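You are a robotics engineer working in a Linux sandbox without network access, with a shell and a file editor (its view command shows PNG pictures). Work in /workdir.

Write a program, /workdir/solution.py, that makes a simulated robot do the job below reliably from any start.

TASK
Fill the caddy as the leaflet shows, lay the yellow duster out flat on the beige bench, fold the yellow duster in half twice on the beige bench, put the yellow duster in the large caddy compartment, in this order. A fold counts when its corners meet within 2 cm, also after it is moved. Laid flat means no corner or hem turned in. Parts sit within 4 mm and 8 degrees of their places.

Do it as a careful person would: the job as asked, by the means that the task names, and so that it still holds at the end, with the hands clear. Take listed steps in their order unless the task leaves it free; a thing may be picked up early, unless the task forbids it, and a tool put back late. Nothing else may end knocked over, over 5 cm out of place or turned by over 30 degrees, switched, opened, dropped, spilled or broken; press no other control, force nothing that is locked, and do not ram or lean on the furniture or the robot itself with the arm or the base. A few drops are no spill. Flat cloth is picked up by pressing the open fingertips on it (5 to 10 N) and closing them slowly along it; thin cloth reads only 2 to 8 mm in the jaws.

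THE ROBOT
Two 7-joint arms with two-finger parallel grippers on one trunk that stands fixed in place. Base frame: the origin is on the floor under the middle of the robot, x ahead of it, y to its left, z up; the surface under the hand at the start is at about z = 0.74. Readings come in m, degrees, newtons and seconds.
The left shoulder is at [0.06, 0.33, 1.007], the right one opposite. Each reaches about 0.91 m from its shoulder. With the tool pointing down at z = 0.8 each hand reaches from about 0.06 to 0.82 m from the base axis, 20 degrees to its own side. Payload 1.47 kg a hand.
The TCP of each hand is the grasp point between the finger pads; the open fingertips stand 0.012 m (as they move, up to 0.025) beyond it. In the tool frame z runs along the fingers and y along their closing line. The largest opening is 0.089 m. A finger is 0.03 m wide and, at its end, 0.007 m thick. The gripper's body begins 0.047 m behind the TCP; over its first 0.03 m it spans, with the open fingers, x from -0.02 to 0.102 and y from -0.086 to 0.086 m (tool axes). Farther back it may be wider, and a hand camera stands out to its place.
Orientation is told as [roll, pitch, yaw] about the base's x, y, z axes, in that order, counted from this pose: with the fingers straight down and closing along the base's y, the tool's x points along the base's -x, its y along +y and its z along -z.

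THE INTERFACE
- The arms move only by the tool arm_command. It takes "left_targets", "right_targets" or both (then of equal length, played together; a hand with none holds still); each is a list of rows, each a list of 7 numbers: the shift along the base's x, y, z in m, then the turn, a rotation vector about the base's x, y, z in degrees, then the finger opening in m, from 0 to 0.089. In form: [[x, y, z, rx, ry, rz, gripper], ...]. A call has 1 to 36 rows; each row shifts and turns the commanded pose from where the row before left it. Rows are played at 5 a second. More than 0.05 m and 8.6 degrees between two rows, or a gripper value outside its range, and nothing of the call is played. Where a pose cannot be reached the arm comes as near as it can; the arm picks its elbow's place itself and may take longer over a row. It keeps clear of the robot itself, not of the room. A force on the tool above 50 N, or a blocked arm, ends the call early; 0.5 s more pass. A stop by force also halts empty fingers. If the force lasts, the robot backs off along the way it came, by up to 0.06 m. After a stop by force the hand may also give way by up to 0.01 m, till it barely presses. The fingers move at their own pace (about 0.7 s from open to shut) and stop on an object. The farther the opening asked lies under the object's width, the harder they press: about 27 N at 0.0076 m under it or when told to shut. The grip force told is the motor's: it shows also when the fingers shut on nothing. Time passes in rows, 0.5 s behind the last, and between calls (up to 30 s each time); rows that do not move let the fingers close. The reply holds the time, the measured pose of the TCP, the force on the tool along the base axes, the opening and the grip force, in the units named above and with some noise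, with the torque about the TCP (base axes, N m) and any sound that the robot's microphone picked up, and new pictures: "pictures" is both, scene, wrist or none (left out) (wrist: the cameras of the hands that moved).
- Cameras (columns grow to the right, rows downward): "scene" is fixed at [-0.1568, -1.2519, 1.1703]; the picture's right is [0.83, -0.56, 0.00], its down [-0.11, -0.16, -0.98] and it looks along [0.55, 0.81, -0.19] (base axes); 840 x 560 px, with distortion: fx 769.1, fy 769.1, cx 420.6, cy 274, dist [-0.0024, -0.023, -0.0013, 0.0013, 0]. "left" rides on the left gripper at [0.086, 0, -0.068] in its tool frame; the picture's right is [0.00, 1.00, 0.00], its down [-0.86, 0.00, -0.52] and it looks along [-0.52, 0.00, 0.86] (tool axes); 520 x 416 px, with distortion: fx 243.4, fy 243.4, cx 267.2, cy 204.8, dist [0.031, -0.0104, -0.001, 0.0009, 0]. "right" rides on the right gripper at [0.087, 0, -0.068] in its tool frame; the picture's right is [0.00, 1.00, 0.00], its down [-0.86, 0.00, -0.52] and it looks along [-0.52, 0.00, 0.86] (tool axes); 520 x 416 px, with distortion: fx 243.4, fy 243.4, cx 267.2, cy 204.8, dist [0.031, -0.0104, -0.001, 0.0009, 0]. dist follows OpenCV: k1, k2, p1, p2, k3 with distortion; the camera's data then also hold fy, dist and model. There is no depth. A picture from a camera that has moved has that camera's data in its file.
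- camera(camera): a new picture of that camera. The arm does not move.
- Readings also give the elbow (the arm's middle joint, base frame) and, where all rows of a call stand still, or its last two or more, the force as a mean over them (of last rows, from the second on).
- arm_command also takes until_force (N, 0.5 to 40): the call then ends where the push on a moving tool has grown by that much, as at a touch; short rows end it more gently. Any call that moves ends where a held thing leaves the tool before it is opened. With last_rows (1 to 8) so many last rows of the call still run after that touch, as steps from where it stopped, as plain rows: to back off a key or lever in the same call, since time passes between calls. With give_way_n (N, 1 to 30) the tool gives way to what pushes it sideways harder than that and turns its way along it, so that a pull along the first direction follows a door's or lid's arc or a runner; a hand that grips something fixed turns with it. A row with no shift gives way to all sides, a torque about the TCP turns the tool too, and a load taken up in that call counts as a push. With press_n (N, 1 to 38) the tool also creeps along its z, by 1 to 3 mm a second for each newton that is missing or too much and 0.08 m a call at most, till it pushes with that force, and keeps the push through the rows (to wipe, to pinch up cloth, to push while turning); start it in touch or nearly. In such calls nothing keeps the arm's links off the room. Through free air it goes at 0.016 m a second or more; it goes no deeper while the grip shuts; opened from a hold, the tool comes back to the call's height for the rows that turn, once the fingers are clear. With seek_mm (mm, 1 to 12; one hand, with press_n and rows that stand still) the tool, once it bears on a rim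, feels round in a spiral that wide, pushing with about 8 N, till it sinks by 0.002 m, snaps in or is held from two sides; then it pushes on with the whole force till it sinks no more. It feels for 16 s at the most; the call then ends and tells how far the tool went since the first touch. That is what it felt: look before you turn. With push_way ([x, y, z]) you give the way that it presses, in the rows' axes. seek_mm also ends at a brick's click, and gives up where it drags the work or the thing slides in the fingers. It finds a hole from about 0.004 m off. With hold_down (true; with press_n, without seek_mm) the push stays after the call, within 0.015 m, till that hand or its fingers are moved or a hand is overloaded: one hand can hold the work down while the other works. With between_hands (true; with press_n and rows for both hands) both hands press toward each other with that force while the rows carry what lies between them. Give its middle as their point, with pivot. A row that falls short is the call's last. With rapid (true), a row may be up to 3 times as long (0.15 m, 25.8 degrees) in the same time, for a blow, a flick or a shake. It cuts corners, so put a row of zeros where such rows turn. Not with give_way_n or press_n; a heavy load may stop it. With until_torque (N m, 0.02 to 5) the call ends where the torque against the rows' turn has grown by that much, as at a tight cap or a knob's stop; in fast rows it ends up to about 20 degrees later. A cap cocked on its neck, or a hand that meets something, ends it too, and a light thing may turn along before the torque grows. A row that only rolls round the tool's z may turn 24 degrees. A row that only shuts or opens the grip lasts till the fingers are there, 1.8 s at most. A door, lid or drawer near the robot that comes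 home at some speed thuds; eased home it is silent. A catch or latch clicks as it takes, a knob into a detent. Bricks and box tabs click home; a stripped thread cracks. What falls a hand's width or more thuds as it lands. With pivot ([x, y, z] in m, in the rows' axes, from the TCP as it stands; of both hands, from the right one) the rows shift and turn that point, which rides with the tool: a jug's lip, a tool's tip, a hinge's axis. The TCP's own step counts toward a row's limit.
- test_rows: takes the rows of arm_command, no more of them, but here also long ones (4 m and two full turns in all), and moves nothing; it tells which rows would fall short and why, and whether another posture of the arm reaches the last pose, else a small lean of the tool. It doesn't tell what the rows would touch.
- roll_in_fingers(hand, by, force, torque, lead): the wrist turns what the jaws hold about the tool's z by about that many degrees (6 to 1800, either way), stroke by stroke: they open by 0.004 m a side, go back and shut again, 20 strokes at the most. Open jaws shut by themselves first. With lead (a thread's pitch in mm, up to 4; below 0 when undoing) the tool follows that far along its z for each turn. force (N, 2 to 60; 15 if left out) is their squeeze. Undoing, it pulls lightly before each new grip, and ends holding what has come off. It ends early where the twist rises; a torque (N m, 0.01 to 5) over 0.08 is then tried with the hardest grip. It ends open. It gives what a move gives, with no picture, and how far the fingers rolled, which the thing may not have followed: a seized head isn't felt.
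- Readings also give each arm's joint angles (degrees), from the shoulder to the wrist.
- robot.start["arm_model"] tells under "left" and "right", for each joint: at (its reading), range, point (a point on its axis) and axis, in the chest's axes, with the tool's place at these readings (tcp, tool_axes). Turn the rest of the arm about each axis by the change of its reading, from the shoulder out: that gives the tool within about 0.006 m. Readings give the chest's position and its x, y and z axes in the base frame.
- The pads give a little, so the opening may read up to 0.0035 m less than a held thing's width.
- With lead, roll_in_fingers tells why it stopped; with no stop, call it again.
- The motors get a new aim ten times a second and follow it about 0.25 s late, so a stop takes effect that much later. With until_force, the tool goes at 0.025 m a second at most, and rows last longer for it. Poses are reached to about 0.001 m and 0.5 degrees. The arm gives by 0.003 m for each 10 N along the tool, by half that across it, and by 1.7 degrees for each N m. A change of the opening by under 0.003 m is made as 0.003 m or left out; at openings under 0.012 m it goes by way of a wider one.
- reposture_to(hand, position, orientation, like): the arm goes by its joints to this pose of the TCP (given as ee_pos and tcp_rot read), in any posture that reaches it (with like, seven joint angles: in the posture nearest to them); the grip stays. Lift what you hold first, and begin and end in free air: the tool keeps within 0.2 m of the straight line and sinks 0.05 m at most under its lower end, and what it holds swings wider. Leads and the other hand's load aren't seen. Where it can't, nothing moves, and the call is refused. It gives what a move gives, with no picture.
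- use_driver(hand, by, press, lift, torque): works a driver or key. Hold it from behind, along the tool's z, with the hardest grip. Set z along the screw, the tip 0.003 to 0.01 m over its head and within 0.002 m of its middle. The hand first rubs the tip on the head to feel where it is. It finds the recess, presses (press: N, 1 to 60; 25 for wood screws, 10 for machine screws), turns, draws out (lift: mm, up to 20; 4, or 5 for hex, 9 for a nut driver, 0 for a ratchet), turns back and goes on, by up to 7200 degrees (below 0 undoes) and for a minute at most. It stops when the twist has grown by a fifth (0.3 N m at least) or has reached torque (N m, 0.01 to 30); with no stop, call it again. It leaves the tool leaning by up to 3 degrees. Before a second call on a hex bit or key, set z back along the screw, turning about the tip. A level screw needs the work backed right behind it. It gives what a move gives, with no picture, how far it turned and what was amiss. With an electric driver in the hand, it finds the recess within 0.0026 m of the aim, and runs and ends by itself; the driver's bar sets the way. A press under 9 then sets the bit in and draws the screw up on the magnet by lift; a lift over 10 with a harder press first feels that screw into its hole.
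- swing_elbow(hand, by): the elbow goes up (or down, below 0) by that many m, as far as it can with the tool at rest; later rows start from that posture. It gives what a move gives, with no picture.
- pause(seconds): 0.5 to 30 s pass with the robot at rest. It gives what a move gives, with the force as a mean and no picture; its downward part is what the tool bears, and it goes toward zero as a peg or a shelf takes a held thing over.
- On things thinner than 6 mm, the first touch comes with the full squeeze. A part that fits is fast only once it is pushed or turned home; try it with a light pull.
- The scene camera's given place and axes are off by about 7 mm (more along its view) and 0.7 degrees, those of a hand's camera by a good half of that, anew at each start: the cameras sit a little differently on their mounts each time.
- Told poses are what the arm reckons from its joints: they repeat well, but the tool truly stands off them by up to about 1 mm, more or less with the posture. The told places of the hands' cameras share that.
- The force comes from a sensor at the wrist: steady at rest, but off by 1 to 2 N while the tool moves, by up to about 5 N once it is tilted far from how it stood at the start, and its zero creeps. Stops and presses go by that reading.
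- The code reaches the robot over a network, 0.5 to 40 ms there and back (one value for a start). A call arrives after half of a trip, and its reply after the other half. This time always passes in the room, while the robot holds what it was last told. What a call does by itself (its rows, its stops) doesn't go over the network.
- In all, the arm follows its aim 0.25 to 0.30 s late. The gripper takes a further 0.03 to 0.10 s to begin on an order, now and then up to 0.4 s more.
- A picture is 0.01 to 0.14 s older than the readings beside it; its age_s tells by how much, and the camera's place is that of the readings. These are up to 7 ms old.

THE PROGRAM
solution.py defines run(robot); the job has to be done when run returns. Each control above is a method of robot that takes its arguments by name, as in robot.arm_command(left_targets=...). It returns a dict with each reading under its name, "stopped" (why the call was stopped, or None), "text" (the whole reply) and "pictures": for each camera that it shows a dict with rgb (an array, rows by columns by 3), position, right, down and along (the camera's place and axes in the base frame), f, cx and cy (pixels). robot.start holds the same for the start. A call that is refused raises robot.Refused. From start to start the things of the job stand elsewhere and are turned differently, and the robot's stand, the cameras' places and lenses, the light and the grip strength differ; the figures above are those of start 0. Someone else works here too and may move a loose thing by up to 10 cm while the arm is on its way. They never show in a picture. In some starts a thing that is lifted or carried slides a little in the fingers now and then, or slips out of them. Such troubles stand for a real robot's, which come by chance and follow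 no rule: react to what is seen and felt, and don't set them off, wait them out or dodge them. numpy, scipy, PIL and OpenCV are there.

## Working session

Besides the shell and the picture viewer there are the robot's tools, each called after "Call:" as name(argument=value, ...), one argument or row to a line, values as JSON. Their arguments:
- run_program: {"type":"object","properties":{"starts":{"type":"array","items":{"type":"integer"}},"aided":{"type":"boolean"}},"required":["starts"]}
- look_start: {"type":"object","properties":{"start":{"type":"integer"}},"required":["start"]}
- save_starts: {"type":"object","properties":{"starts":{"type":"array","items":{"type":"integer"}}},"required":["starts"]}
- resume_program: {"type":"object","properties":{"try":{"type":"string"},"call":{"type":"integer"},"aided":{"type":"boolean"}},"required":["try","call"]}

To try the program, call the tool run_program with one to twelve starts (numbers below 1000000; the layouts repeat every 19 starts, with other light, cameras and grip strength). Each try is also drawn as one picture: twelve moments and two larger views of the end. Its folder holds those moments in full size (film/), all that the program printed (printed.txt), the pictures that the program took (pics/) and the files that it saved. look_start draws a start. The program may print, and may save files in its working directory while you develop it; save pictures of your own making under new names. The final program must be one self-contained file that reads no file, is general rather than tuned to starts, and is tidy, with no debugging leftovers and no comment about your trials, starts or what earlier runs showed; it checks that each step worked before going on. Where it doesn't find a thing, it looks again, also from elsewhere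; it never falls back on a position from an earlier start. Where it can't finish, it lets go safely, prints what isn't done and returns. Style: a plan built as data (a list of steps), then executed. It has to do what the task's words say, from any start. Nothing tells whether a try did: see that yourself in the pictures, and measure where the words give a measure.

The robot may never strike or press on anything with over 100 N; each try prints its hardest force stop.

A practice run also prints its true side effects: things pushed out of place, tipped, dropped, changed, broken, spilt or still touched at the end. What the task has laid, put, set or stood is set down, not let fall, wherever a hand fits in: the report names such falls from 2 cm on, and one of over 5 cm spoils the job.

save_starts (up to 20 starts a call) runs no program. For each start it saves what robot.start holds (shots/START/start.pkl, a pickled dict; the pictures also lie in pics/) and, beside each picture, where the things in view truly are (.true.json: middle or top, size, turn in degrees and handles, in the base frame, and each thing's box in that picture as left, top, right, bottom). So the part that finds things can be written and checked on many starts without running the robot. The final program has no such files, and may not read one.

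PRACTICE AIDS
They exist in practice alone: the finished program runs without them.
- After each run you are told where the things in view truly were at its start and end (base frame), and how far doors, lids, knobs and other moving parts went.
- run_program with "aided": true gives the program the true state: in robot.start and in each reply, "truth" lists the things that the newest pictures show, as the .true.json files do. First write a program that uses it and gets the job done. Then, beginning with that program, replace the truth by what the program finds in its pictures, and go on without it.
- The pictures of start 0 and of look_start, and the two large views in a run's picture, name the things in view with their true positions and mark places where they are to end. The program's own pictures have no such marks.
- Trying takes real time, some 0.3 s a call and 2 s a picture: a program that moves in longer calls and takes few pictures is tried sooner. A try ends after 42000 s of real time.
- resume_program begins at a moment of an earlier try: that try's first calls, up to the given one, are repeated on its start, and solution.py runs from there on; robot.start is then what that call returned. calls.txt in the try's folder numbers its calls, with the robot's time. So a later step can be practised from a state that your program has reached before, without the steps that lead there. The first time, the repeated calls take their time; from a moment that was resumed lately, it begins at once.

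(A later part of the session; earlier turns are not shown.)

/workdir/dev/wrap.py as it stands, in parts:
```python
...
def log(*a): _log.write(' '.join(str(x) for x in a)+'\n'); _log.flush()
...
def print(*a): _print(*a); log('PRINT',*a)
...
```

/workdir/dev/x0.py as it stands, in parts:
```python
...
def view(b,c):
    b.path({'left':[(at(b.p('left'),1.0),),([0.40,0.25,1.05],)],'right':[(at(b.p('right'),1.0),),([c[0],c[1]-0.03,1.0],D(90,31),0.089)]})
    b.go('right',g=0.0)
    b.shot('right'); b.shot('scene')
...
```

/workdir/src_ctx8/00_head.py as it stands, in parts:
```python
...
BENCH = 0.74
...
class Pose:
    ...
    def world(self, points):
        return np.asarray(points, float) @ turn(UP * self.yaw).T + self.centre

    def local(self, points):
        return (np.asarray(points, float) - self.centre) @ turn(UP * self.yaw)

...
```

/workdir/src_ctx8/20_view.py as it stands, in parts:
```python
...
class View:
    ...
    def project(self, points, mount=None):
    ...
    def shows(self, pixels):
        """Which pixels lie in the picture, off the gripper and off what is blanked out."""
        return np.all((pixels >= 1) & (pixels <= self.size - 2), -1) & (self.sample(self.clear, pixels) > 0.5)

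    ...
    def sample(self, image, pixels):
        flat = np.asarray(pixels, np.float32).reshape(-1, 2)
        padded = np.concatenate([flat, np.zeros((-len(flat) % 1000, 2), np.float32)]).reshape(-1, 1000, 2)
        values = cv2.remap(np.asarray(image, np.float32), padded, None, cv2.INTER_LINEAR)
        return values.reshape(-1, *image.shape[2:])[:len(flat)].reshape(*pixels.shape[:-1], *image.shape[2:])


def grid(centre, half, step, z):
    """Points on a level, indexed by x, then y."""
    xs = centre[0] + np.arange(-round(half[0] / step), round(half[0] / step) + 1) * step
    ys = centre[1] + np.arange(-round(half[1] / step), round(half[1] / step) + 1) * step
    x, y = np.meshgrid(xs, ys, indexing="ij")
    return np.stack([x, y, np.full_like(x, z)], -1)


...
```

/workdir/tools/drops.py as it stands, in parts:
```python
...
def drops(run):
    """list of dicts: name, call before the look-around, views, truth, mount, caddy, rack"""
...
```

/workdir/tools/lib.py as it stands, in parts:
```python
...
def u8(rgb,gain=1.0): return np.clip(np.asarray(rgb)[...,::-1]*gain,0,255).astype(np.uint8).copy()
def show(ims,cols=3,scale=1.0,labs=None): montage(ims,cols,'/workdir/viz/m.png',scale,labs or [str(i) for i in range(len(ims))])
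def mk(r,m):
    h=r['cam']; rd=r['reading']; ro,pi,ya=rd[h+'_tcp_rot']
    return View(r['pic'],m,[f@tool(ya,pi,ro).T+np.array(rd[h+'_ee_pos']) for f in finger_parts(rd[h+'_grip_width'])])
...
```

```bash
cd /workdir && cat src/50_scene.py src/60_caddy.py src/90_plan.py
```

```text
# ---------------------------------------------------------------- keeping track of the kit

class Scene:
    """Where the caddy, the rack and the parts stand, as last seen by the left hand's camera."""

    def __init__(self, hands):
        self.hands = hands
        self.caddy = self.rack = None
        self.where = {}

    @property
    def edge(self):
        """The x of the bench's near edge."""
        return self.rack.x - RACK_FROM_EDGE

    def home(self, part):
        return self.caddy.then(part.home)

    def obstacles(self, skip=None):
        heights = np.arange(0, 0.27, 0.015)
        leaflet = self.rack.world([(0.27 + 0.7 * height, y, BENCH + height)
                                   for height in heights for y in np.arange(-0.24, 0.241, 0.015)])
        return np.concatenate([leaflet, self.rack.world(RACK_BODY), self.caddy.world(CADDY.body)]
                              + [pose.world(part.shape.body) for part, pose in self.where.items() if part is not skip])

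    def uncovered(self, views, spot=None, skip=None):
        """The views without the loose parts that stand nearer to the camera than the spot."""
        return [view.without([pose.world(part.shape.body) for part, pose in self.where.items()
                              if part in LOOSE and part is not skip and
                              (spot is None or norm((pose.centre - view.eye)[:2]) < norm((spot - view.eye)[:2]))])
                for view in views]

    def find_caddy(self, views, slack=None):
        views = self.uncovered(views)
        pose, support = fit_outline(CADDY, views, self.caddy, 14 if slack else 5, slack) if self.caddy else (None, 0)
        if support < 0.6:
            pose = search(CADDY, views, (0.6, 0.35), (0.3, 0.45))
            pose, support = fit_outline(CADDY, views, pose, 14, slack) if pose else (None, 0)
        if support < (0.6 if self.caddy else 0.2):
            return False
        before, self.caddy = self.caddy, pose
        for part, its_pose in self.where.items():
            if np.all(abs(before.local(its_pose.centre)[:2]) < CADDY_HALF):
                self.where[part] = pose.then(before.sees(its_pose))
        return True

    def find_rack(self, views):
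        self.rack = search_rack(views, (self.caddy.x - 0.16, self.caddy.y), (0.2, 0.3))
        if self.rack:
            self.hands.wall = self.rack.y + 0.28
            self.where.update((part, self.rack.then(place)) for part, place in zip(DIVIDERS, RACK_PLACES))
        return self.rack is not None

    def follow(self, part, views, reach=5):
        """Refines the part's pose if it is seen at about its last known place."""
        if part not in self.where:
            return False
        pose = self.where[part]
        pose, support = fit_outline(part.shape, self.uncovered(views, pose.centre, part), pose, reach)
        if support > 0.4:
            self.where[part] = pose
        return support > 0.4

    def find(self, part, views):
        """Searches the bench for a loose part."""
        if part is not PAD and PAD in self.where:
            views = [view.without([self.where[PAD].world(SPONGE.body)]) for view in views]
        pose = search(part.shape, views, (self.rack.x + 0.03, self.rack.y - 0.12), (0.2, 0.42))
        if pose is None:
            return False
        pose.lift = part.home.lift * np.all(abs(self.caddy.local(pose.centre)[:2]) < CADDY_HALF)
        pose, support = fit_outline(part.shape, views, pose, 5)
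        if support > 0.4:
            self.where[part] = white_side_back(views, pose) if part is PAD else pose
        return support > 0.4

    def look_around(self):
        """Yields pictures of the caddy and the rack from all sides that the arm can get to."""
        for x, y, z, wrist, pitch in ((-0.05, -0.22, 1.1, 80, 10), (-0.22, -0.15, 1.15, 60, 10), (0.03, 0, 1.05, 170, 10),
                                      (-0.18, 0, 1.2, 170, 31), (-0.05, 0.12, 1.08, 250, 10), (-0.22, 0.15, 1.15, 300, 10)):
            eye = at(self.caddy.centre + vec(x, y, 0), z)
            eye[1] = min(eye[1], self.hands.wall - 0.05)
            axes = tool(self.hands.arm[LEFT].outward(eye) + wrist, pitch)
            if self.hands.posture(LEFT, eye - axes @ CAMERA_IN_TOOL, axes) is not None:
                yield self.hands.look_from(LEFT, eye - axes @ CAMERA_IN_TOOL, axes)

    def survey(self):
        """Finds the caddy, the rack and the parts, and learns from the caddy how the camera sits on the hand."""
        views = []
        for x, y in ((0.46, 0.33), (0.5, 0.1), (0.56, 0.3)):
            views.append(self.hands.look_from(LEFT, vec(x, y, 1.15), tool(180, CAMERA_TILT)))
            if self.find_caddy(views):
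                break
        else:
            raise Trouble("the caddy was not found")
        for view in self.look_around():
            views.append(view)
            if len(views) >= 3 and not self.rack:
                self.find_caddy(views, slack=(0.004, 0.4))
                self.find_rack(views)
        self.find_caddy(views, slack=(0.003, 0.3))
        views = [view.blank([]) for view in views]
        if not self.find_rack(views):
            raise Trouble("the rack with the dividers was not found")
        log('MOUNT',self.hands.mount[LEFT].tolist(),self.caddy,self.rack)  #DEV
        for part in LOOSE:
            if not self.find(part, views):
                self.hunt(part)

    def hunt(self, part):
        """Looks for a part from all sides; the other loose ones are followed on the way."""
        self.hands.rise(LEFT)
        self.hands.grip([LEFT], OPEN)
        views = list(self.look_around())
        self.find_caddy(views)
        seen = {one: self.follow(one, views) or one in LOOSE and self.find(one, views) for one in (*LOOSE, part)}
        if not seen[part]:
            raise Trouble(f"the {part.name} was not found")

    def read_label(self, part):
        """Walks round a bottle until an edge of its label shows well."""
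        views, out = [], self.hands.arm[LEFT].outward(self.where[part].centre)
        for wrist in (180, 90, 270, 30, 330, 135, 225):
            view = self.hands.look_at(LEFT, at(self.where[part].centre, BENCH + 0.07), out + wrist, 40, 0.3)
            views += [view] if view else []
            if view and not self.follow(part, [view], 8):
                if self.find(part, [view]):
                    views = [view]
                else:
                    self.hunt(part)
                    views = []
            pose = self.where[part]
            pose.yaw, strength = label_yaw(part.shape, self.uncovered(views, pose.centre, part), pose)
            if strength > 0.5:
                return


# ---------------------------------------------------------------- filling the caddy

SLOT_SEARCH = [(0, 0, 0), (0.8, 0, 0), (-0.8, 0, 0), (0, 0.7, 0), (0, -0.7, 0), (1.6, 0, 0), (-1.6, 0, 0),
               *product((0.6, -0.6), (0.8, -0.8), (0.3, -0.3)), *product((0, 1.3, -1.3), (1.5, -1.5), (0,))]


class Packer:
    """Moves the kit's parts with the left hand."""

    def __init__(self, hands, scene):
        self.hands = hands
        self.scene = scene

    def fit(self, part):
        """Brings the part to its place in the caddy and checks it there."""
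        for _ in range(5):
            if part.shape.round:
                self.scene.read_label(part)
            turns = (0, 180) if part in DIVIDERS else (0,)
            if self.move(part, [self.scene.home(part).then(Pose(0, 0, yaw)) for yaw in turns]):
                if self.sits_right(part):
                    return
        raise Trouble(f"the {part.name} is not in its place")

    def move(self, part, goals):
        choice = choose_grip(self.hands, part, self.scene.where[part], goals, self.scene.obstacles(part))
        if choice is None:
            raise Trouble(f"the {part.name} cannot be reached")
        grip, goal, lift = choice
        log('PLAN',part.name,self.scene.where[part],goal,lift,grip.point,yaw_and_lean(grip.axes))
        if not self.take(part, grip, lift):
            return False
        tin(self.hands,part,grip,'lifted')
        self.hands.travel(LEFT, *grip.on(goal, lift))
        tin(self.hands,part,grip,'carried')
        self.check_hold(part)
        return self.put(part, grip, self.scene.caddy.sees(goal), lift)

    def take(self, part, grip, lift):
        hands, scene = self.hands, self.scene
        planned = scene.where[part]
        hands.come_down_to(LEFT, *grip.on(planned, 0.12))
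        for up in (None, 0.05):
            if up:
                hands.go(LEFT, Aim(*grip.on(scene.where[part], up)))
            hands.wait([LEFT], 1)
            ok = scene.follow(part, [hands.look(LEFT)])
            log('FOLLOW',part.name,ok,scene.where[part],terr(part,scene.where[part]))
            if not ok or norm(scene.where[part].centre - planned.centre) > 0.006:
                scene.hunt(part)
                return False
        pose = scene.where[part]
        hands.grip([LEFT], part.approach, 4)
        if part in DIVIDERS and room_for(part, grip, pose, scene.caddy.world(CADDY.body)) < 0.003:
            self.lower(grip, pose, [(0.023, 0.002)], 3.0)
            for opening in (0.024, 0.034, part.approach):
                hands.grip([LEFT], opening)
        if self.lower(grip, pose, [(0.0, 0.004)], 3.0) > 0.004:
            hands.rise(LEFT)
            return False
        hands.grip([LEFT], part.shut, 4)
        tin(self.hands,part,grip,'gripped')
        hands.shift(LEFT, UP * 0.03, step=0.01)
        hands.go(LEFT, Aim(*grip.on(pose, lift)))
        self.check_hold(part)
        return True

    def check_hold(self, part):
        if not (0.0015 < self.hands.width(LEFT) < part.width + 0.003 and self.hands.squeeze(LEFT) > 1.2):
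            log('LOST',part.name,self.hands.place(LEFT),self.hands.width(LEFT),self.hands.squeeze(LEFT))
            self.hands.rise(LEFT); self.hands.grip([LEFT],OPEN); list(self.scene.look_around())
            log('LIES',[{k:v for k,v in TRUTH[n].items() if k not in('size','name')} for n in tnames(part) if n in TRUTH],self.scene.caddy,self.scene.rack)
            raise Trouble('lost '+part.name)

    def sight_caddy(self, part, grip):
        """Looks for the caddy past the part in the hand."""
        hands, scene = self.hands, self.scene
        hands.wait([LEFT], 1)
        view, axes = hands.look(LEFT), hands.axes(LEFT)
        top = grip.holding(UP * part.shape.top, hands.place(LEFT), axes)
        held = Pose(top[0], top[1], bearing((axes @ grip.axes.T)[:, 0]), top[2] - part.shape.top)
        before = scene.caddy
        ok = scene.find_caddy([view.without([grip.holding(part.shape.body, hands.place(LEFT), axes)])])
        log('HOVER',part.name,ok,before.sees(scene.caddy),'TRUE',tslide(part,held))

    def lower(self, grip, pose, stages, force):
        """Lowers the tool through the stages (height, step a row) until it touches; tells its height over the pose."""
        place, axes = grip.on(pose)
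        heights = [self.hands.aim[LEFT].place[2] - place[2]]
        self.hands.go(LEFT, Aim(place + UP * heights[0], axes))
        for height, step in stages:
            heights += list(np.linspace(heights[-1], height, max(math.ceil((heights[-1] - height) / step), 0) + 1)[1:])
        self.hands.go(LEFT, *[Aim(place + UP * height) for height in heights], until_force=force)
        return self.hands.place(LEFT)[2] - place[2]

    def slot_in(self, part, grip, inside):
        """Feels for the slot: first lengthwise past the caddy's rim, then sideways between the ribs."""
        hands, goal = self.hands, self.scene.caddy.then(inside)
        ribs = 0.043 if part is LONG else 0.021
        if part is not LONG:
            off_wall = self.scene.caddy.then(replace(inside, y=inside.y + 0.002))
            self.lower(grip, off_wall, [(0.04, 0.003), (0.034, 0.005)], 2.0)
        for across, along, yaw in SLOT_SEARCH:
            aim = goal.then(Pose(across / 1000, along / 1000, yaw))
            height = self.lower(grip, aim, [(ribs + 0.007, 0.002), (ribs - 0.004, 0.0008)], 2.0)
            through = not hands.reading["stopped"]
            if through:
                height = self.lower(grip, aim, [(0.01, 0.003), (-0.005, 0.0015)], 4.0)
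            e=goal.local(grip.holding(UP*0.765,hands.place(LEFT),hands.axes(LEFT)))
            log('DOWN',part.name,across,along,yaw,through,round(height,4),np.round(e[:2]*1000,1),hands.reading['left_torque'])
            self.check_hold(part)
            if height < ribs - 0.004:
                return True
            hands.shift(LEFT, UP * (0.007 if part is LONG else 0.004))
        return False

    def put(self, part, grip, inside, lift):
        hands, scene = self.hands, self.scene
        scene.where.pop(part, None)
        hands.go(LEFT, Aim(*grip.on(scene.caddy.then(inside), min(lift, 0.1))))
        self.sight_caddy(part, grip)
        goal = scene.caddy.then(inside)
        hands.go(LEFT, Aim(*grip.on(goal, 0.068)))
        self.check_hold(part)
        if part in LOOSE:
            log('DOWN',part.name,round(self.lower(grip, goal, [(0.016, 0.005), (-0.005, 0.0015)], 2.0),4))
        elif not self.slot_in(part, grip, inside):
            tin(self.hands,part,grip,'blocked')
            raise Trouble('blocked')
        tin(self.hands,part,grip,'down')
        self.check_hold(part)
        hands.grip([LEFT], part.width + (0.005 if part is PAD else 0.01))
        hands.shift(LEFT, UP * 0.04, step=0.02)
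        hands.go(LEFT, Aim(*grip.on(goal, lift), OPEN))
        scene.where[part] = goal
        return True

    def sits_right(self, part):
        hands, scene = self.hands, self.scene
        views = [hands.look(LEFT), hands.look_at(LEFT, at(scene.where[part].centre, BENCH + 0.06), 60, 35, 0.32)]
        a = scene.find_caddy(views)
        b = scene.follow(part, views, 8)
        pose = scene.where[part]
        if part.shape.round:
            pose.yaw, strength = label_yaw(part.shape, scene.uncovered(views, pose.centre, part), pose)
            log('label',strength)
        miss = scene.home(part).sees(pose)
        log('SITS',part.name,a,b,miss,'true',terr(part,tpose('caddy').then(part.home)))
        return True


# ---------------------------------------------------------------- the job

@dataclass
class Step:
    """One step of the job. Its action checks its own result; if that fails, the job goes back to the step named."""
    name: str
    action: Callable
    again_from: str = None


def make_plan(scene, packer, folder):
    spread = "lay the duster out flat"
    return [Step("find the kit", scene.survey),
            *[Step(f"put the {part.name} in its place", partial(packer.fit, part)) for part in DIVIDERS + LOOSE],
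            Step(spread, folder.spread),
            Step("fold the duster in half", folder.halve, again_from=spread),
            Step("fold the duster in half again", folder.quarter, again_from=spread),
            Step("put the duster in the large compartment", folder.stow, again_from=spread)]


def execute(plan, retries=4):
    """Works through the plan; gives the steps that are not done."""
    names, index = [step.name for step in plan], 0
    while index < len(plan):
        try:
            log('STEP',names[index])  #DEV
            plan[index].action()
            index += 1
        except Trouble as trouble:
            print(f"Could not {names[index]}: {trouble}.")
            if plan[index].again_from is None or retries == 0:
                break
            index, retries = names.index(plan[index].again_from), retries - 1
    return names[index:]


def run(robot):
    hands = Hands(robot)
    scene = Scene(hands)
    hands.park(RIGHT)
    undone = execute(make_plan(scene, Packer(hands, scene), Folder(hands, scene)))
    for hand in HANDS:
        hands.park(hand)
    print("Not done: " + "; ".join(undone) + "." if undone else "The job is done.")
```

```bash
cd /workdir && cat dev/wrap.py dev/c.py dev/d.py dev/f.py dev/r.py dev/arm.py tools/b.sh tools/lib.py tools/drops.py tools/s.sh tools/views.py
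```

```text
import pickle as _pk, time as _tm, sys as _sys, traceback as _tb
np.set_printoptions(precision=4,suppress=True,linewidth=200)
_log=open('log.txt','w')
def log(*a): _log.write(' '.join(str(x) for x in a)+'\n'); _log.flush()
_print=print
def print(*a): _print(*a); log('PRINT',*a)
TRUTH={}
Pose.__repr__=lambda p:f"({p.x*1000:.1f},{p.y*1000:.1f},{wrap(p.yaw):.2f}"+(f",z{p.lift*1000:.0f})" if abs(p.lift)>1e-4 else ")")
def tpose(n): t=TRUTH.get(n); return Pose(*t['centre'][:2],t['yaw']+90) if t else Pose(0,0,0)
def terr(part,pose):
    """true pose seen from the given one"""
    ns={'long divider':['long divider'],'sponge':['pink sponge'],'cream cleaner':['cream cleaner bottle'],'glass spray':['glass spray bottle']}.get(part.name,['short divider0','short divider1'])
    return min((replace(pose,lift=0).sees(tpose(n)) for n in ns),key=lambda p:norm(p.centre))
def tnames(part): return {'long divider':['long divider'],'sponge':['pink sponge'],'cream cleaner':['cream cleaner bottle'],'glass spray':['glass spray bottle']}.get(part.name,['short divider0','short divider1'])
def tslide(part,held):
    ts=[TRUTH[n] for n in tnames(part) if n in TRUTH]
    if not ts: return ''
    t=max(ts,key=lambda t:t['centre'][2]); d=held.sees(Pose(*t['centre'][:2],t['yaw']+90))
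    return f"{replace(d,lift=0)} dz{(t['centre'][2]+t['size'][2]/2-held.lift-part.shape.top)*1000:.0f} tilt{t.get('tilt')}"
class _Rec:
    def __init__(s,r): s._r=r; s.start={"arm_model":ARM,**r.start}; s.Refused=r.Refused; s.n=0; s.last={}; s.t0=_tm.time(); s.clock=0; s.note(r.start)
    def note(s,r):
        k=0
        for t in r.get('truth') or []:
            n=t['name']
            if n=='short divider': n+=str(k); k+=1
            TRUTH[n]=t
    def __getattr__(s,name):
        f=getattr(s._r,name)
        def call(**kw):
            r=f(**kw); s.n+=1; s.note(r); s.clock=r.get('clock',s.clock)
            fr=_sys._getframe(1); names=[]
            while fr and len(names)<3:
                n=fr.f_code.co_name
                if n not in ('play','move','go','look','shift','<module>','<lambda>','run','_run','<listcomp>','<genexpr>') and fr.f_code.co_filename==call.__code__.co_filename: names.append(n)
                fr=fr.f_back
            tag='<'.join(names)
            if name=='camera':
                p=r['pictures'][kw['camera']]
                _pk.dump({'tag':tag,'cam':kw['camera'],'truth':r.get('truth'),'reading':{k:v for k,v in getattr(s,'last',{}).items() if k not in('pictures','text')},'pic':dict(p)},open(f'v_{s.n:04d}.pkl','wb'))
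                log(f'  #{s.n} camera {kw["camera"]} {tag}')
            elif name=='test_rows': log(f'  #{s.n} test {tag}',[str(v)[:110] for k,v in r.items() if 'short' in k])
            else:
                s.last=r
                hs=[h for h in HANDS if h+'_targets' in kw or kw.get('hand')==h] or HANDS
                ex=[l[:150] for l in r['text'].split('\n') if not l.startswith(('clock','left_','right_','chest')) and 'joints allow' not in l]
                log(f'  #{s.n} {s.clock:.0f}s/{_tm.time()-s.t0:.0f} {tag}',*[f"{h[0]}:{np.array(r[h+'_ee_pos'])} {np.array(r[h+'_tcp_rot'])} F{np.array(r[h+'_wrist_force'])} T{np.array(r[h+'_torque'])} w{r[h+'_grip_width']} j{np.round(r[h+'_joint angles']).astype(int).tolist()}".replace('  ',' ') for h in hs],*ex)
            return r
        return call
_run=run
def run(robot):
    try: _run(_Rec(robot))
    except Exception as e: log(_tb.format_exc()); print("CRASH",repr(e))
def tcloth():
    t=TRUTH.get('yellow duster')
    if not t: return ''
    C=np.array(t['own_corners']); g=[round(norm(C[i]-C[j])*1000) for i,j in ((0,1),(1,2),(2,3),(3,0),(0,2),(1,3))]
    return f"open {t['lies_open']} top {t['top_z']} gaps {g} at {np.round(C.mean(0)[:2],3)} z {[int(z*1000-741) for z in C[:,2]]}"
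def tnear(p):
    t=TRUTH.get('yellow duster')
    if not t: return ''
    d=np.linalg.norm((np.array(t['own_corners'])-p)[:,:2],axis=1); return f"c{d.argmin()}:{d.min()*1000:.0f}"
Pinch.__repr__=lambda p:f"({p.point[0]:.3f},{p.point[1]:.3f},{wrap(p.yaw):.0f})"
def peek(H,tag,cam='scene'):
    H.robot.camera(camera=cam); t=TRUTH.get('yellow duster')
    if t: C=np.array(t['own_corners']); log('PEEK',tag,tcloth().split(' at ')[0],np.round((C-vec(*C.mean(0)[:2],0.741))*1000).astype(int).tolist())
def tin(H,part,grip,tag):
    H.look(LEFT); ts=[TRUTH[n] for n in tnames(part) if n in TRUTH]
    if not ts: return
    mid=UP*(part.shape.top-ts[0]['size'][2]/2); c=grip.holding(mid,H.place(LEFT),H.axes(LEFT))
    t=min(ts,key=lambda t:norm(c-t['centre'])); d=(np.array(t['centre'])-c)@H.axes(LEFT)*1000
    yaw=wrap(t['yaw']+90-bearing((H.axes(LEFT)@grip.axes.T)[:,0]))
    log('INHAND',part.name,tag,np.round(d,1),'yaw',round(yaw),'tilt',t.get('tilt'),'w',H.width(LEFT),H.squeeze(LEFT),'BIG' if norm(d)>3.5 or t.get('tilt',0)>2 else '')
def run(robot):
    H=Hands(robot); S=Scene(H); F=Folder(H,S)
    H.park(RIGHT)
    execute(make_plan(S,Packer(H,S),F)[:-4],1)
def drop(H,S,P,part,f):
    if part.shape.round: S.read_label(part)
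    turns=(0,180) if part in DIVIDERS else (0,)
    ch=choose_grip(H,part,S.where[part],[S.home(part).then(Pose(0,0,y)) for y in turns],S.obstacles(part))
    if ch is None: log('NOGRIP',part.name); return
    grip,goal,lift=ch; pose=S.where[part]
    log('LIFT',lift)
    if not P.take(part,grip,lift if f>0.25 else max(0.035,lift*f/0.25)): log('NOTAKE'); return
    v=UP*0.003
    if f>0.25:
        s=min((f-0.25)/0.4,1); mid=Pose(*(pose.centre+(goal.centre-pose.centre)*s)[:2],goal.yaw if s>0.5 else pose.yaw)
        H.travel(LEFT,*grip.on(mid,lift)); v=level(goal.centre-pose.centre)*0.015*(s<1)
    if f>0.65:
        H.go(LEFT,Aim(*grip.on(goal,lift+(0.035+0.03*(part in DIVIDERS)-lift)*(f-0.65)/0.35))); v=-UP*0.003
    p=H.aim[LEFT].place
    H.go(LEFT,Aim(p+v),*[Aim(p+v*k,None,part.width+0.008) for k in (2,3,4)])
    H.wait([LEFT],3); H.rise(LEFT); H.grip([LEFT],OPEN); S.where.pop(part,None)
    log('DROP',part.name,round(f,2),np.round(p,3))
    list(S.look_around())
    log('LIES',[{k:v for k,v in TRUTH[n].items() if k in('centre','yaw','tilt','foot_top_z')} for n in tnames(part) if n in TRUTH],S.caddy,S.rack,tpose('caddy'))
def run(robot):
    H=Hands(robot); S=Scene(H); P=Packer(H,S); P.sits_right=lambda part:True
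    rng=np.random.default_rng(int(abs(H.place(LEFT)).sum()*1e4)+int(robot.start['pictures']['left']['f']*100))
    H.park(RIGHT); S.survey()
    if KIND=='A':
        k=rng.integers(3)
        for part in DIVIDERS[:k]: P.fit(part)
        drop(H,S,P,DIVIDERS[k],rng.uniform(0.05,1))
        for part in LOOSE: drop(H,S,P,part,rng.uniform(0.05,0.5))
    else:
        for part in DIVIDERS: P.fit(part)
        for part in LOOSE: drop(H,S,P,part,rng.uniform(0.1,1))
def tsheet():
    return np.array(TRUTH['yellow duster']['own_corners'])
def tscene(robot,caddy,rack):
    H=Hands(robot); S=Scene(H); F=Folder(H,S); S.caddy=caddy; S.rack=rack; H.wall=rack.y+0.28
    return H,S,F
def run(robot):
    H=Hands(robot); H.aim[LEFT].opening=0.0
    def st(tag):
        H.look(LEFT); t=TRUTH['cream cleaner bottle']; log('AT',tag,t['centre'],t['yaw'],t['tilt'],H.width(LEFT),H.force(LEFT))
    st('start')
    H.grip([LEFT],0.038); st('open')
    H.wait([LEFT],3); st('wait')
    H.shift(LEFT,UP*0.04,step=0.02); st('up')
    H.wait([LEFT],3); st('wait')
    H.go(LEFT,Aim(H.aim[LEFT].place+UP*0.14,None,OPEN)); st('high')
    H.wait([LEFT],3); st('wait')
ARM={'left': {'at': [-51.69, -17.98, 24.89, 131.12, 8.28, 65.56, 148.75], 'range': [[-175.0, 175.0], [-116.0, 118.0], [-175.0, 175.0], [-3.0, 181.0], [-175.0, 175.0], [-95.0, 178.0], [-175.0, 175.0]], 'point': [[0.06, 0.33, 0.0], [0.06, 0.33, 0.0], [0.0039, 0.259, 0.2787], [0.0494, 0.2809, 0.2934], [0.3486, 0.4498, 0.2212], [0.3486, 0.4498, 0.2212], [0.4135, 0.4892, 0.1242]], 'axis': [[0.0, 0.0, -1.0], [-0.7847, 0.6199, 0.0], [0.1914, 0.2422, -0.9512], [-0.4636, 0.8765, 0.1299], [-0.7776, -0.4727, 0.4145], [-0.5199, 0.8542, -0.0011], [0.0002, 0.0014, 1.0]], 'slides': [False, False, False, False, False, False, False], 'tcp': [0.4135, 0.489, -0.0256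], 'tool_axes': [[-1.0, -0.0013, 0.0002], [-0.0013, 1.0, -0.0014], [-0.0002, -0.0014, -1.0]]}, 'right': {'at': [44.65, 4.56, 4.8, 95.99, -0.4, 79.43, -130.53], 'range': [[-175.0, 175.0], [-116.0, 118.0], [-175.0, 175.0], [-3.0, 181.0], [-175.0, 175.0], [-95.0, 178.0], [-175.0, 175.0]], 'point': [[0.06, -0.33, 0.0], [0.06, -0.33, 0.0], [0.0766, -0.3136, 0.2921], [0.1106, -0.2738, 0.2879], [0.3389, -0.0074, 0.3015], [0.3389, -0.0074, 0.3015], [0.3883, 0.0505, 0.2045]], 'axis': [[0.0, 0.0, 1.0], [-0.7027, 0.7115, 0.0], [0.0566, 0.0559, 0.9968], [-0.7596, 0.6504, 0.0067], [0.6385, 0.7476, -0.1829], [-0.7604, 0.6494, -0.0002], [0.0005, 0.0003, -1.0]], 'slides': [False, False, False, False, False, False, False], 'tcp': [0.3884, 0.0505, 0.0547], 'tool_axes': [[-1.0, -0.0006, -0.0005], [-0.0006, 1.0, 0.0003], [0.0005, 0.0003, -1.0]]}}
#!/bin/bash
# b.sh [experiment file] : development build
cd /workdir; cat src/*.py $1 dev/arm.py dev/wrap.py > solution.py; python -m py_compile solution.py && rm -rf __pycache__
import glob,sys,pickle,json
for _f in sorted(glob.glob('/workdir/src/*.py')): exec(compile(open(_f).read(),_f,'exec'))
sys.path.insert(0,'/workdir/tools')
from montage import montage
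from views import load
from layouts import things as layout
np.set_printoptions(precision=4,suppress=True,linewidth=180)
def u8(rgb,gain=1.0): return np.clip(np.asarray(rgb)[...,::-1]*gain,0,255).astype(np.uint8).copy()
def show(ims,cols=3,scale=1.0,labs=None): montage(ims,cols,'/workdir/viz/m.png',scale,labs or [str(i) for i in range(len(ims))])
def mk(r,m):
    h=r['cam']; rd=r['reading']; ro,pi,ya=rd[h+'_tcp_rot']
    return View(r['pic'],m,[f@tool(ya,pi,ro).T+np.array(rd[h+'_ee_pos']) for f in finger_parts(rd[h+'_grip_width'])])
def err(p,t): return f"({(p.x-t['centre'][0])*1000:.1f},{(p.y-t['centre'][1])*1000:.1f},{wrap(p.yaw-t['yaw']-90):.1f})" if p else None
def tp(t): return Pose(*t['centre'][:2],t['yaw']+90)
def history(run,names=None):
    """prints the changes of the true poses over a run"""
    last={}
    for n,r in load(run).items():
        k=0
        for t in r['truth'] or []:
            nm=t['name']
            if nm=='short divider': nm+=str(k); k+=1
            if 'centre' not in t or nm in('yellow duster',) or (names and nm not in names): continue
            v=(t['centre'],t.get('yaw'),t.get('tilt'))
            if last.get(nm)!=v: print(n,r['tag'][:24],nm,*v)
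            last[nm]=v
exec(open('/workdir/tools/lib.py').read())
import re,os
def drops(run):
    """list of dicts: name, call before the look-around, views, truth, mount, caddy, rack"""
    d=load(run); out=[]; cur=None
    for l in open(f'/workdir/runs/{run}/log.txt'):
        if l.startswith('MOUNT'): m=np.array(eval(l[6:l.index(']')+1]))
        g=re.match(r'  #(\d+)',l)
        if g: n=int(g[1])
        if l.startswith('DROP') or l.startswith('LOST'):
            cur={'name':re.match(r'\w+ ([a-z ]+) ',l)[1],'call':n,'ns':[],'run':run,'mount':m}
        elif cur and ' camera ' in l: cur['ns'].append(n)
        elif cur and l.startswith('LIES'):
            ps=re.findall(r'\(([-\d.]+),([-\d.]+),([-\d.]+)\)',l); cur['caddy'],cur['rack']=[Pose(float(x)/1000,float(y)/1000,float(w)) for x,y,w in ps[:2]]
            cur['recs']=[d[k] for k in cur['ns']]; cur['lies']=eval(l[5:l.index('}]')+2]); out.append(cur); cur=None
    return out
if __name__=='__main__':
    ims=[];labs=[]
    for run in sorted(os.listdir('/workdir/runs')):
        if run.startswith(sys.argv[1]):
            for c in drops(run):
                if re.search(sys.argv[2],c['name']):
                    r=c['recs'][min(3,len(c['recs'])-1)]; ims.append(u8(r['pic']['rgb'])[:300,60:460]); labs.append(run[-3:]+' '+c['name'])
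    show(ims,int(sys.argv[3]),float(sys.argv[4]),labs)
#!/bin/bash
# s.sh RUN pattern : filtered logs
for f in /workdir/runs/$1_*/log.txt; do echo "== $(basename $(dirname $f))"; grep -E "$2" $f | sed 's/j\[[^]]*\]//' | cut -c1-${3:-170}; done
import sys,glob,pickle,cv2,os,numpy as np
sys.path.insert(0,'/workdir/tools')
from montage import montage
def load(run):
    """run like '016_start4' -> dict call -> record with picture"""
    d={}
    for f in sorted(glob.glob(f'/workdir/runs/{run}/v_*.pkl')):
        r=pickle.load(open(f,'rb')); n=int(f[-8:-4]); r['n']=n
        g=sorted(glob.glob(f'/workdir/runs/{run}/pics/*.png'))[3+len(d):]
        if 'rgb' not in r['pic']: r['pic']['rgb']=cv2.imread(g[0])[:,:,::-1].copy()
        d[n]=r
    return d
if __name__=='__main__':
    cols=int(sys.argv[1]); sc=float(sys.argv[2]); ims=[];labs=[]
    for a in sys.argv[3:]:
        run,*idx=a.split(':'); d=load(run)
        for n in (eval('['+idx[0]+']') if idx else d):
            if n not in d: continue
            i=d[n]['pic']['rgb'][:,:,::-1].copy()
            if d[n]['cam']=='scene': i=cv2.resize(i,(624,416),interpolation=cv2.INTER_AREA)[:,52:572]
            ims.append(i); labs.append(f"{run.split('start')[1]}#{n} {d[n]['tag'][:28]}")
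    montage(ims,cols,'/workdir/viz/m.png',sc,labs)
```

```bash
cd /workdir && cp -r src src_ctx9 && python tools/drops.py 065 '.' 6 0.75; cat > /tmp/l.py <<'E'
__name__='x'
exec(open('/workdir/tools/drops.py').read())
for run in sorted(os.listdir('/workdir/runs')):
    if run[:3] in('064','065'):
        for c in drops(run):
            out=[]
            for t in c['lies']:
                p=c['caddy'].local(t['centre']); out.append(f"({p[0]*1000:.0f},{p[1]*1000:.0f},{(p[2]-0.74)*1000:.0f}) y{t['yaw']} t{t.get('tilt')}")
            print(run[-3:],c['call'],c['name'],len(c['recs']),*out)
E
python /tmp/l.py
```

```text
120 71 far short divider 6 (-135,97,25) y-90.0 t1 (-131,-36,25) y-90.0 t10
120 106 sponge 6 (-185,22,56) y-180.0 t101
120 200 glass spray 6 (-214,-196,23) y95.0 t90
121 82 far short divider 6 (-118,15,25) y-90.0 t1 (37,-100,25) y-87.0 t90
121 116 sponge 6 (-406,147,-725) y20.0 t90
121 157 cream cleaner 6 (-77,-55,61) y-73.0 t57
121 194 glass spray 6 (-165,-263,23) y99.0 t90
122 39 long divider 6 (-65,-28,5) y-90.0 t90
122 74 sponge 6 (-206,-47,25) y-60.0 t101
122 124 cream cleaner 6 (-608,-105,-715) y-55.0 t90
122 165 glass spray 6 (-113,-260,23) y8.0 t90
123 100 near short divider 6 (-35,-98,37) y92.0 t12 (35,-101,26) y-89.0 t0
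123 135 sponge 6 (-140,-86,29) y-84.0 t90
123 186 cream cleaner 6 (29,9,30) y91.0 t90
123 227 glass spray 6 (-211,-153,23) y-137.0 t90
124 99 near short divider 6 (-34,-100,26) y-93.0 t0 (34,-101,26) y-92.0 t0
124 133 sponge 6 (-233,-20,30) y-87.0 t0
124 183 cream cleaner 6 (-149,179,25) y12.0 t90
124 220 glass spray 6 (-156,-98,45) y8.0 t71
125 41 long divider 6 (4,-46,49) y180.0 t14
125 75 sponge 6 (-222,22,30) y-100.0 t0
125 116 cream cleaner 6 (19,4,29) y-71.0 t90
125 157 glass spray 6 (-179,-97,90) y-47.0 t0
126 96 near short divider 6 (-143,54,31) y-91.0 t12 (34,-102,26) y-90.0 t0
126 131 sponge 6 (-149,-118,29) y-89.0 t90
126 183 cream cleaner 6 (-238,221,23) y-30.0 t90
126 219 glass spray 6 (17,243,23) y-72.0 t90
127 101 near short divider 6 (-34,-98,37) y-90.0 t11 (35,-100,26) y-90.0 t0
127 135 sponge 6 (-266,-12,30) y175.0 t0
127 188 cream cleaner 6 (-230,200,71) y-143.0 t0
127 225 glass spray 6 (-244,80,23) y95.0 t90
128 69 far short divider 6 (-141,65,25) y-90.0 t1 (-26,-95,17) y-90.0 t90
128 104 sponge 6 (-288,-32,15) y63.0 t90
128 155 cream cleaner 6 (-903,222,-717) y-90.0 t90
129 43 long divider 6 (-0,-46,26) y180.0 t0
129 78 sponge 6 (-163,13,43) y90.0 t50
129 116 cream cleaner 6 (-229,241,23) y69.0 t90
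129 153 glass spray 6 (-172,-326,23) y81.0 t90
130 67 far short divider 6 (-140,66,25) y-90.0 t1 (-123,-62,12) y-90.0 t118
130 104 sponge 6 (-137,228,30) y68.0 t0
130 154 cream cleaner 6 (-235,110,26) y-114.0 t102
130 198 glass spray 6 (-23,-393,-717) y28.0 t90
131 39 long divider 6 (-5,-45,17) y133.0 t121
131 74 sponge 6 (-246,-89,15) y-101.0 t90
131 120 cream cleaner 6 (-233,70,71) y10.0 t0
131 158 glass spray 6 (-244,-346,23) y82.0 t91
132 135 sponge 6 (-146,-21,44) y109.0 t0
132 178 cream cleaner 6 (-17,-125,63) y-66.0 t56
132 225 glass spray 6 (-769,-165,-672) y-77.0 t90
134 138 sponge 6 (-67,-103,34) y-90.0 t0
134 172 cream cleaner 6 (-162,189,71) y-26.0 t0
135 136 sponge 6 (-216,-9,23) y-111.0 t80
135 191 cream cleaner 6 (9,-119,56) y-165.0 t62
135 229 glass spray 6 (-161,-268,23) y29.0 t90
136 137 sponge 6 (-134,-71,44) y-113.0 t0
136 187 cream cleaner 6 (-21,-98,78) y-88.0 t21
136 228 glass spray 6 (52,-120,69) y-73.0 t96
138 136 sponge 6 (-226,-112,30) y-72.0 t0
138 182 cream cleaner 6 (0,-100,75) y-91.0 t0
138 223 glass spray 6 (-71,-83,65) y-159.0 t96
139 135 sponge 6 (-134,47,44) y-90.0 t0
139 185 cream cleaner 6 (-300,-11,25) y82.0 t90
139 232 glass spray 6 (-136,-192,76) y139.0 t0
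140 148 sponge 6 (-68,-100,34) y-89.0 t0
140 191 cream cleaner 6 (2,-102,75) y-93.0 t0
140 229 glass spray 6 (-21,-440,23) y-102.0 t90
141 106 near short divider 6 (-123,41,11) y-90.0 t61 (33,-101,26) y90.0 t2
```

View /workdir/viz/m.png

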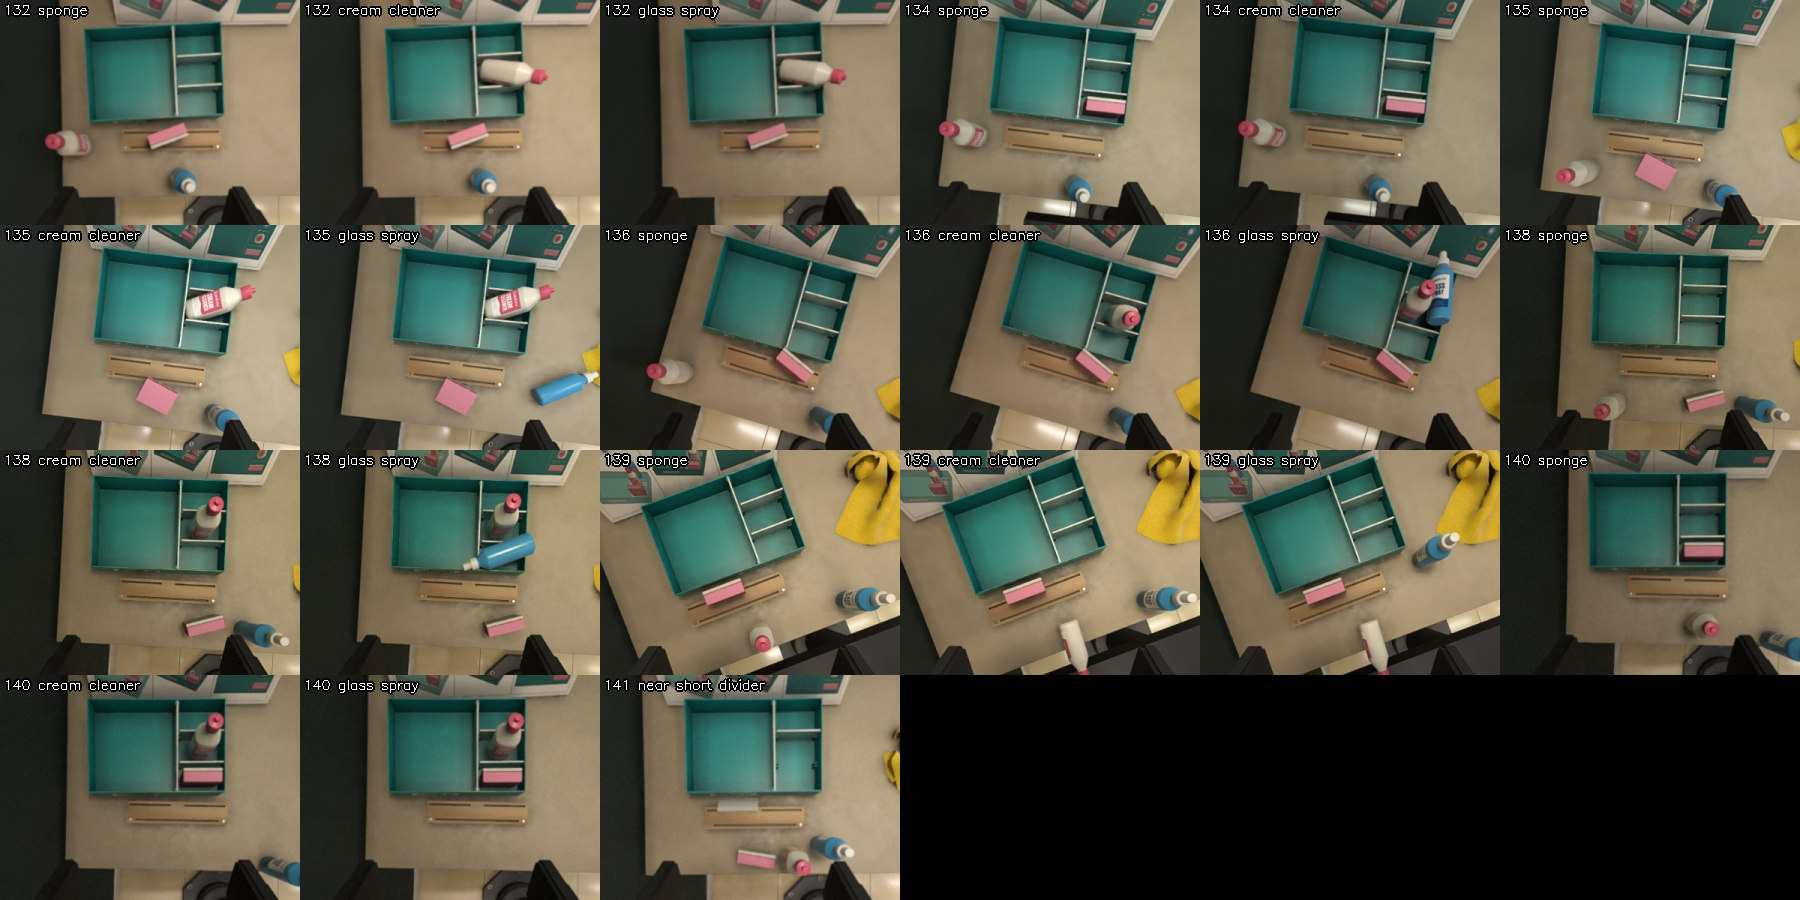

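```bash
cd /workdir && cat > /tmp/m.py <<'E'
__name__='x'
exec(open('/workdir/tools/drops.py').read())
def masks(view,bench_pts):
    px=view.project(bench_pts); c=view.sample(view.smooth,px)[view.shows(px)]
    logs=np.log(view.smooth+4); ref=np.median(np.log(c+4),0); rel=logs-ref
    A=rel[...,0]-rel[...,1]; D=rel[...,2]-rel[...,0]; L=rel.mean(2)
    return A,D,L,ref
ims=[];labs=[]
for run,k,i in (('064_start122',0,3),('064_start128',0,3),('064_start123',2,3),('065_start141',0,2),('064_start131',0,1),('064_start126',3,2)):
    c=drops(run)[k]; v=mk(c['recs'][i],c['mount'])
    pts=c['rack'].world(grid((0,-0.1),(0.12,0.35),0.01,BENCH).reshape(-1,3))
    A,D,L,ref=masks(v,pts); print(run,np.exp(ref))
    W=D+0.5*A-1.5*np.maximum(-A-0.08,0)-3*np.maximum(A-0.08,0)
    g=lambda x,s:np.repeat(np.clip(128+x*s,0,255)[...,None],3,2)
    ims+=[u8(v.rgb),u8(g(D,600)),u8(g(A,600)),u8(g(W,800))]; labs+=[run[-3:],'D','A','W']
show([i[:300,40:480] for i in ims],4,0.9,labs)
E
python /tmp/m.py
```

```text
064_start122 [142.9065 117.6161  87.7801]
064_start128 [157.0574 135.8548 103.4324]
064_start123 [146.5378 132.3831 104.3737]
065_start141 [105.8574 102.1279  83.0178]
064_start131 [132.996  123.4138  94.0465]
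064_start126 [64.9628 63.9967 53.4985]
```

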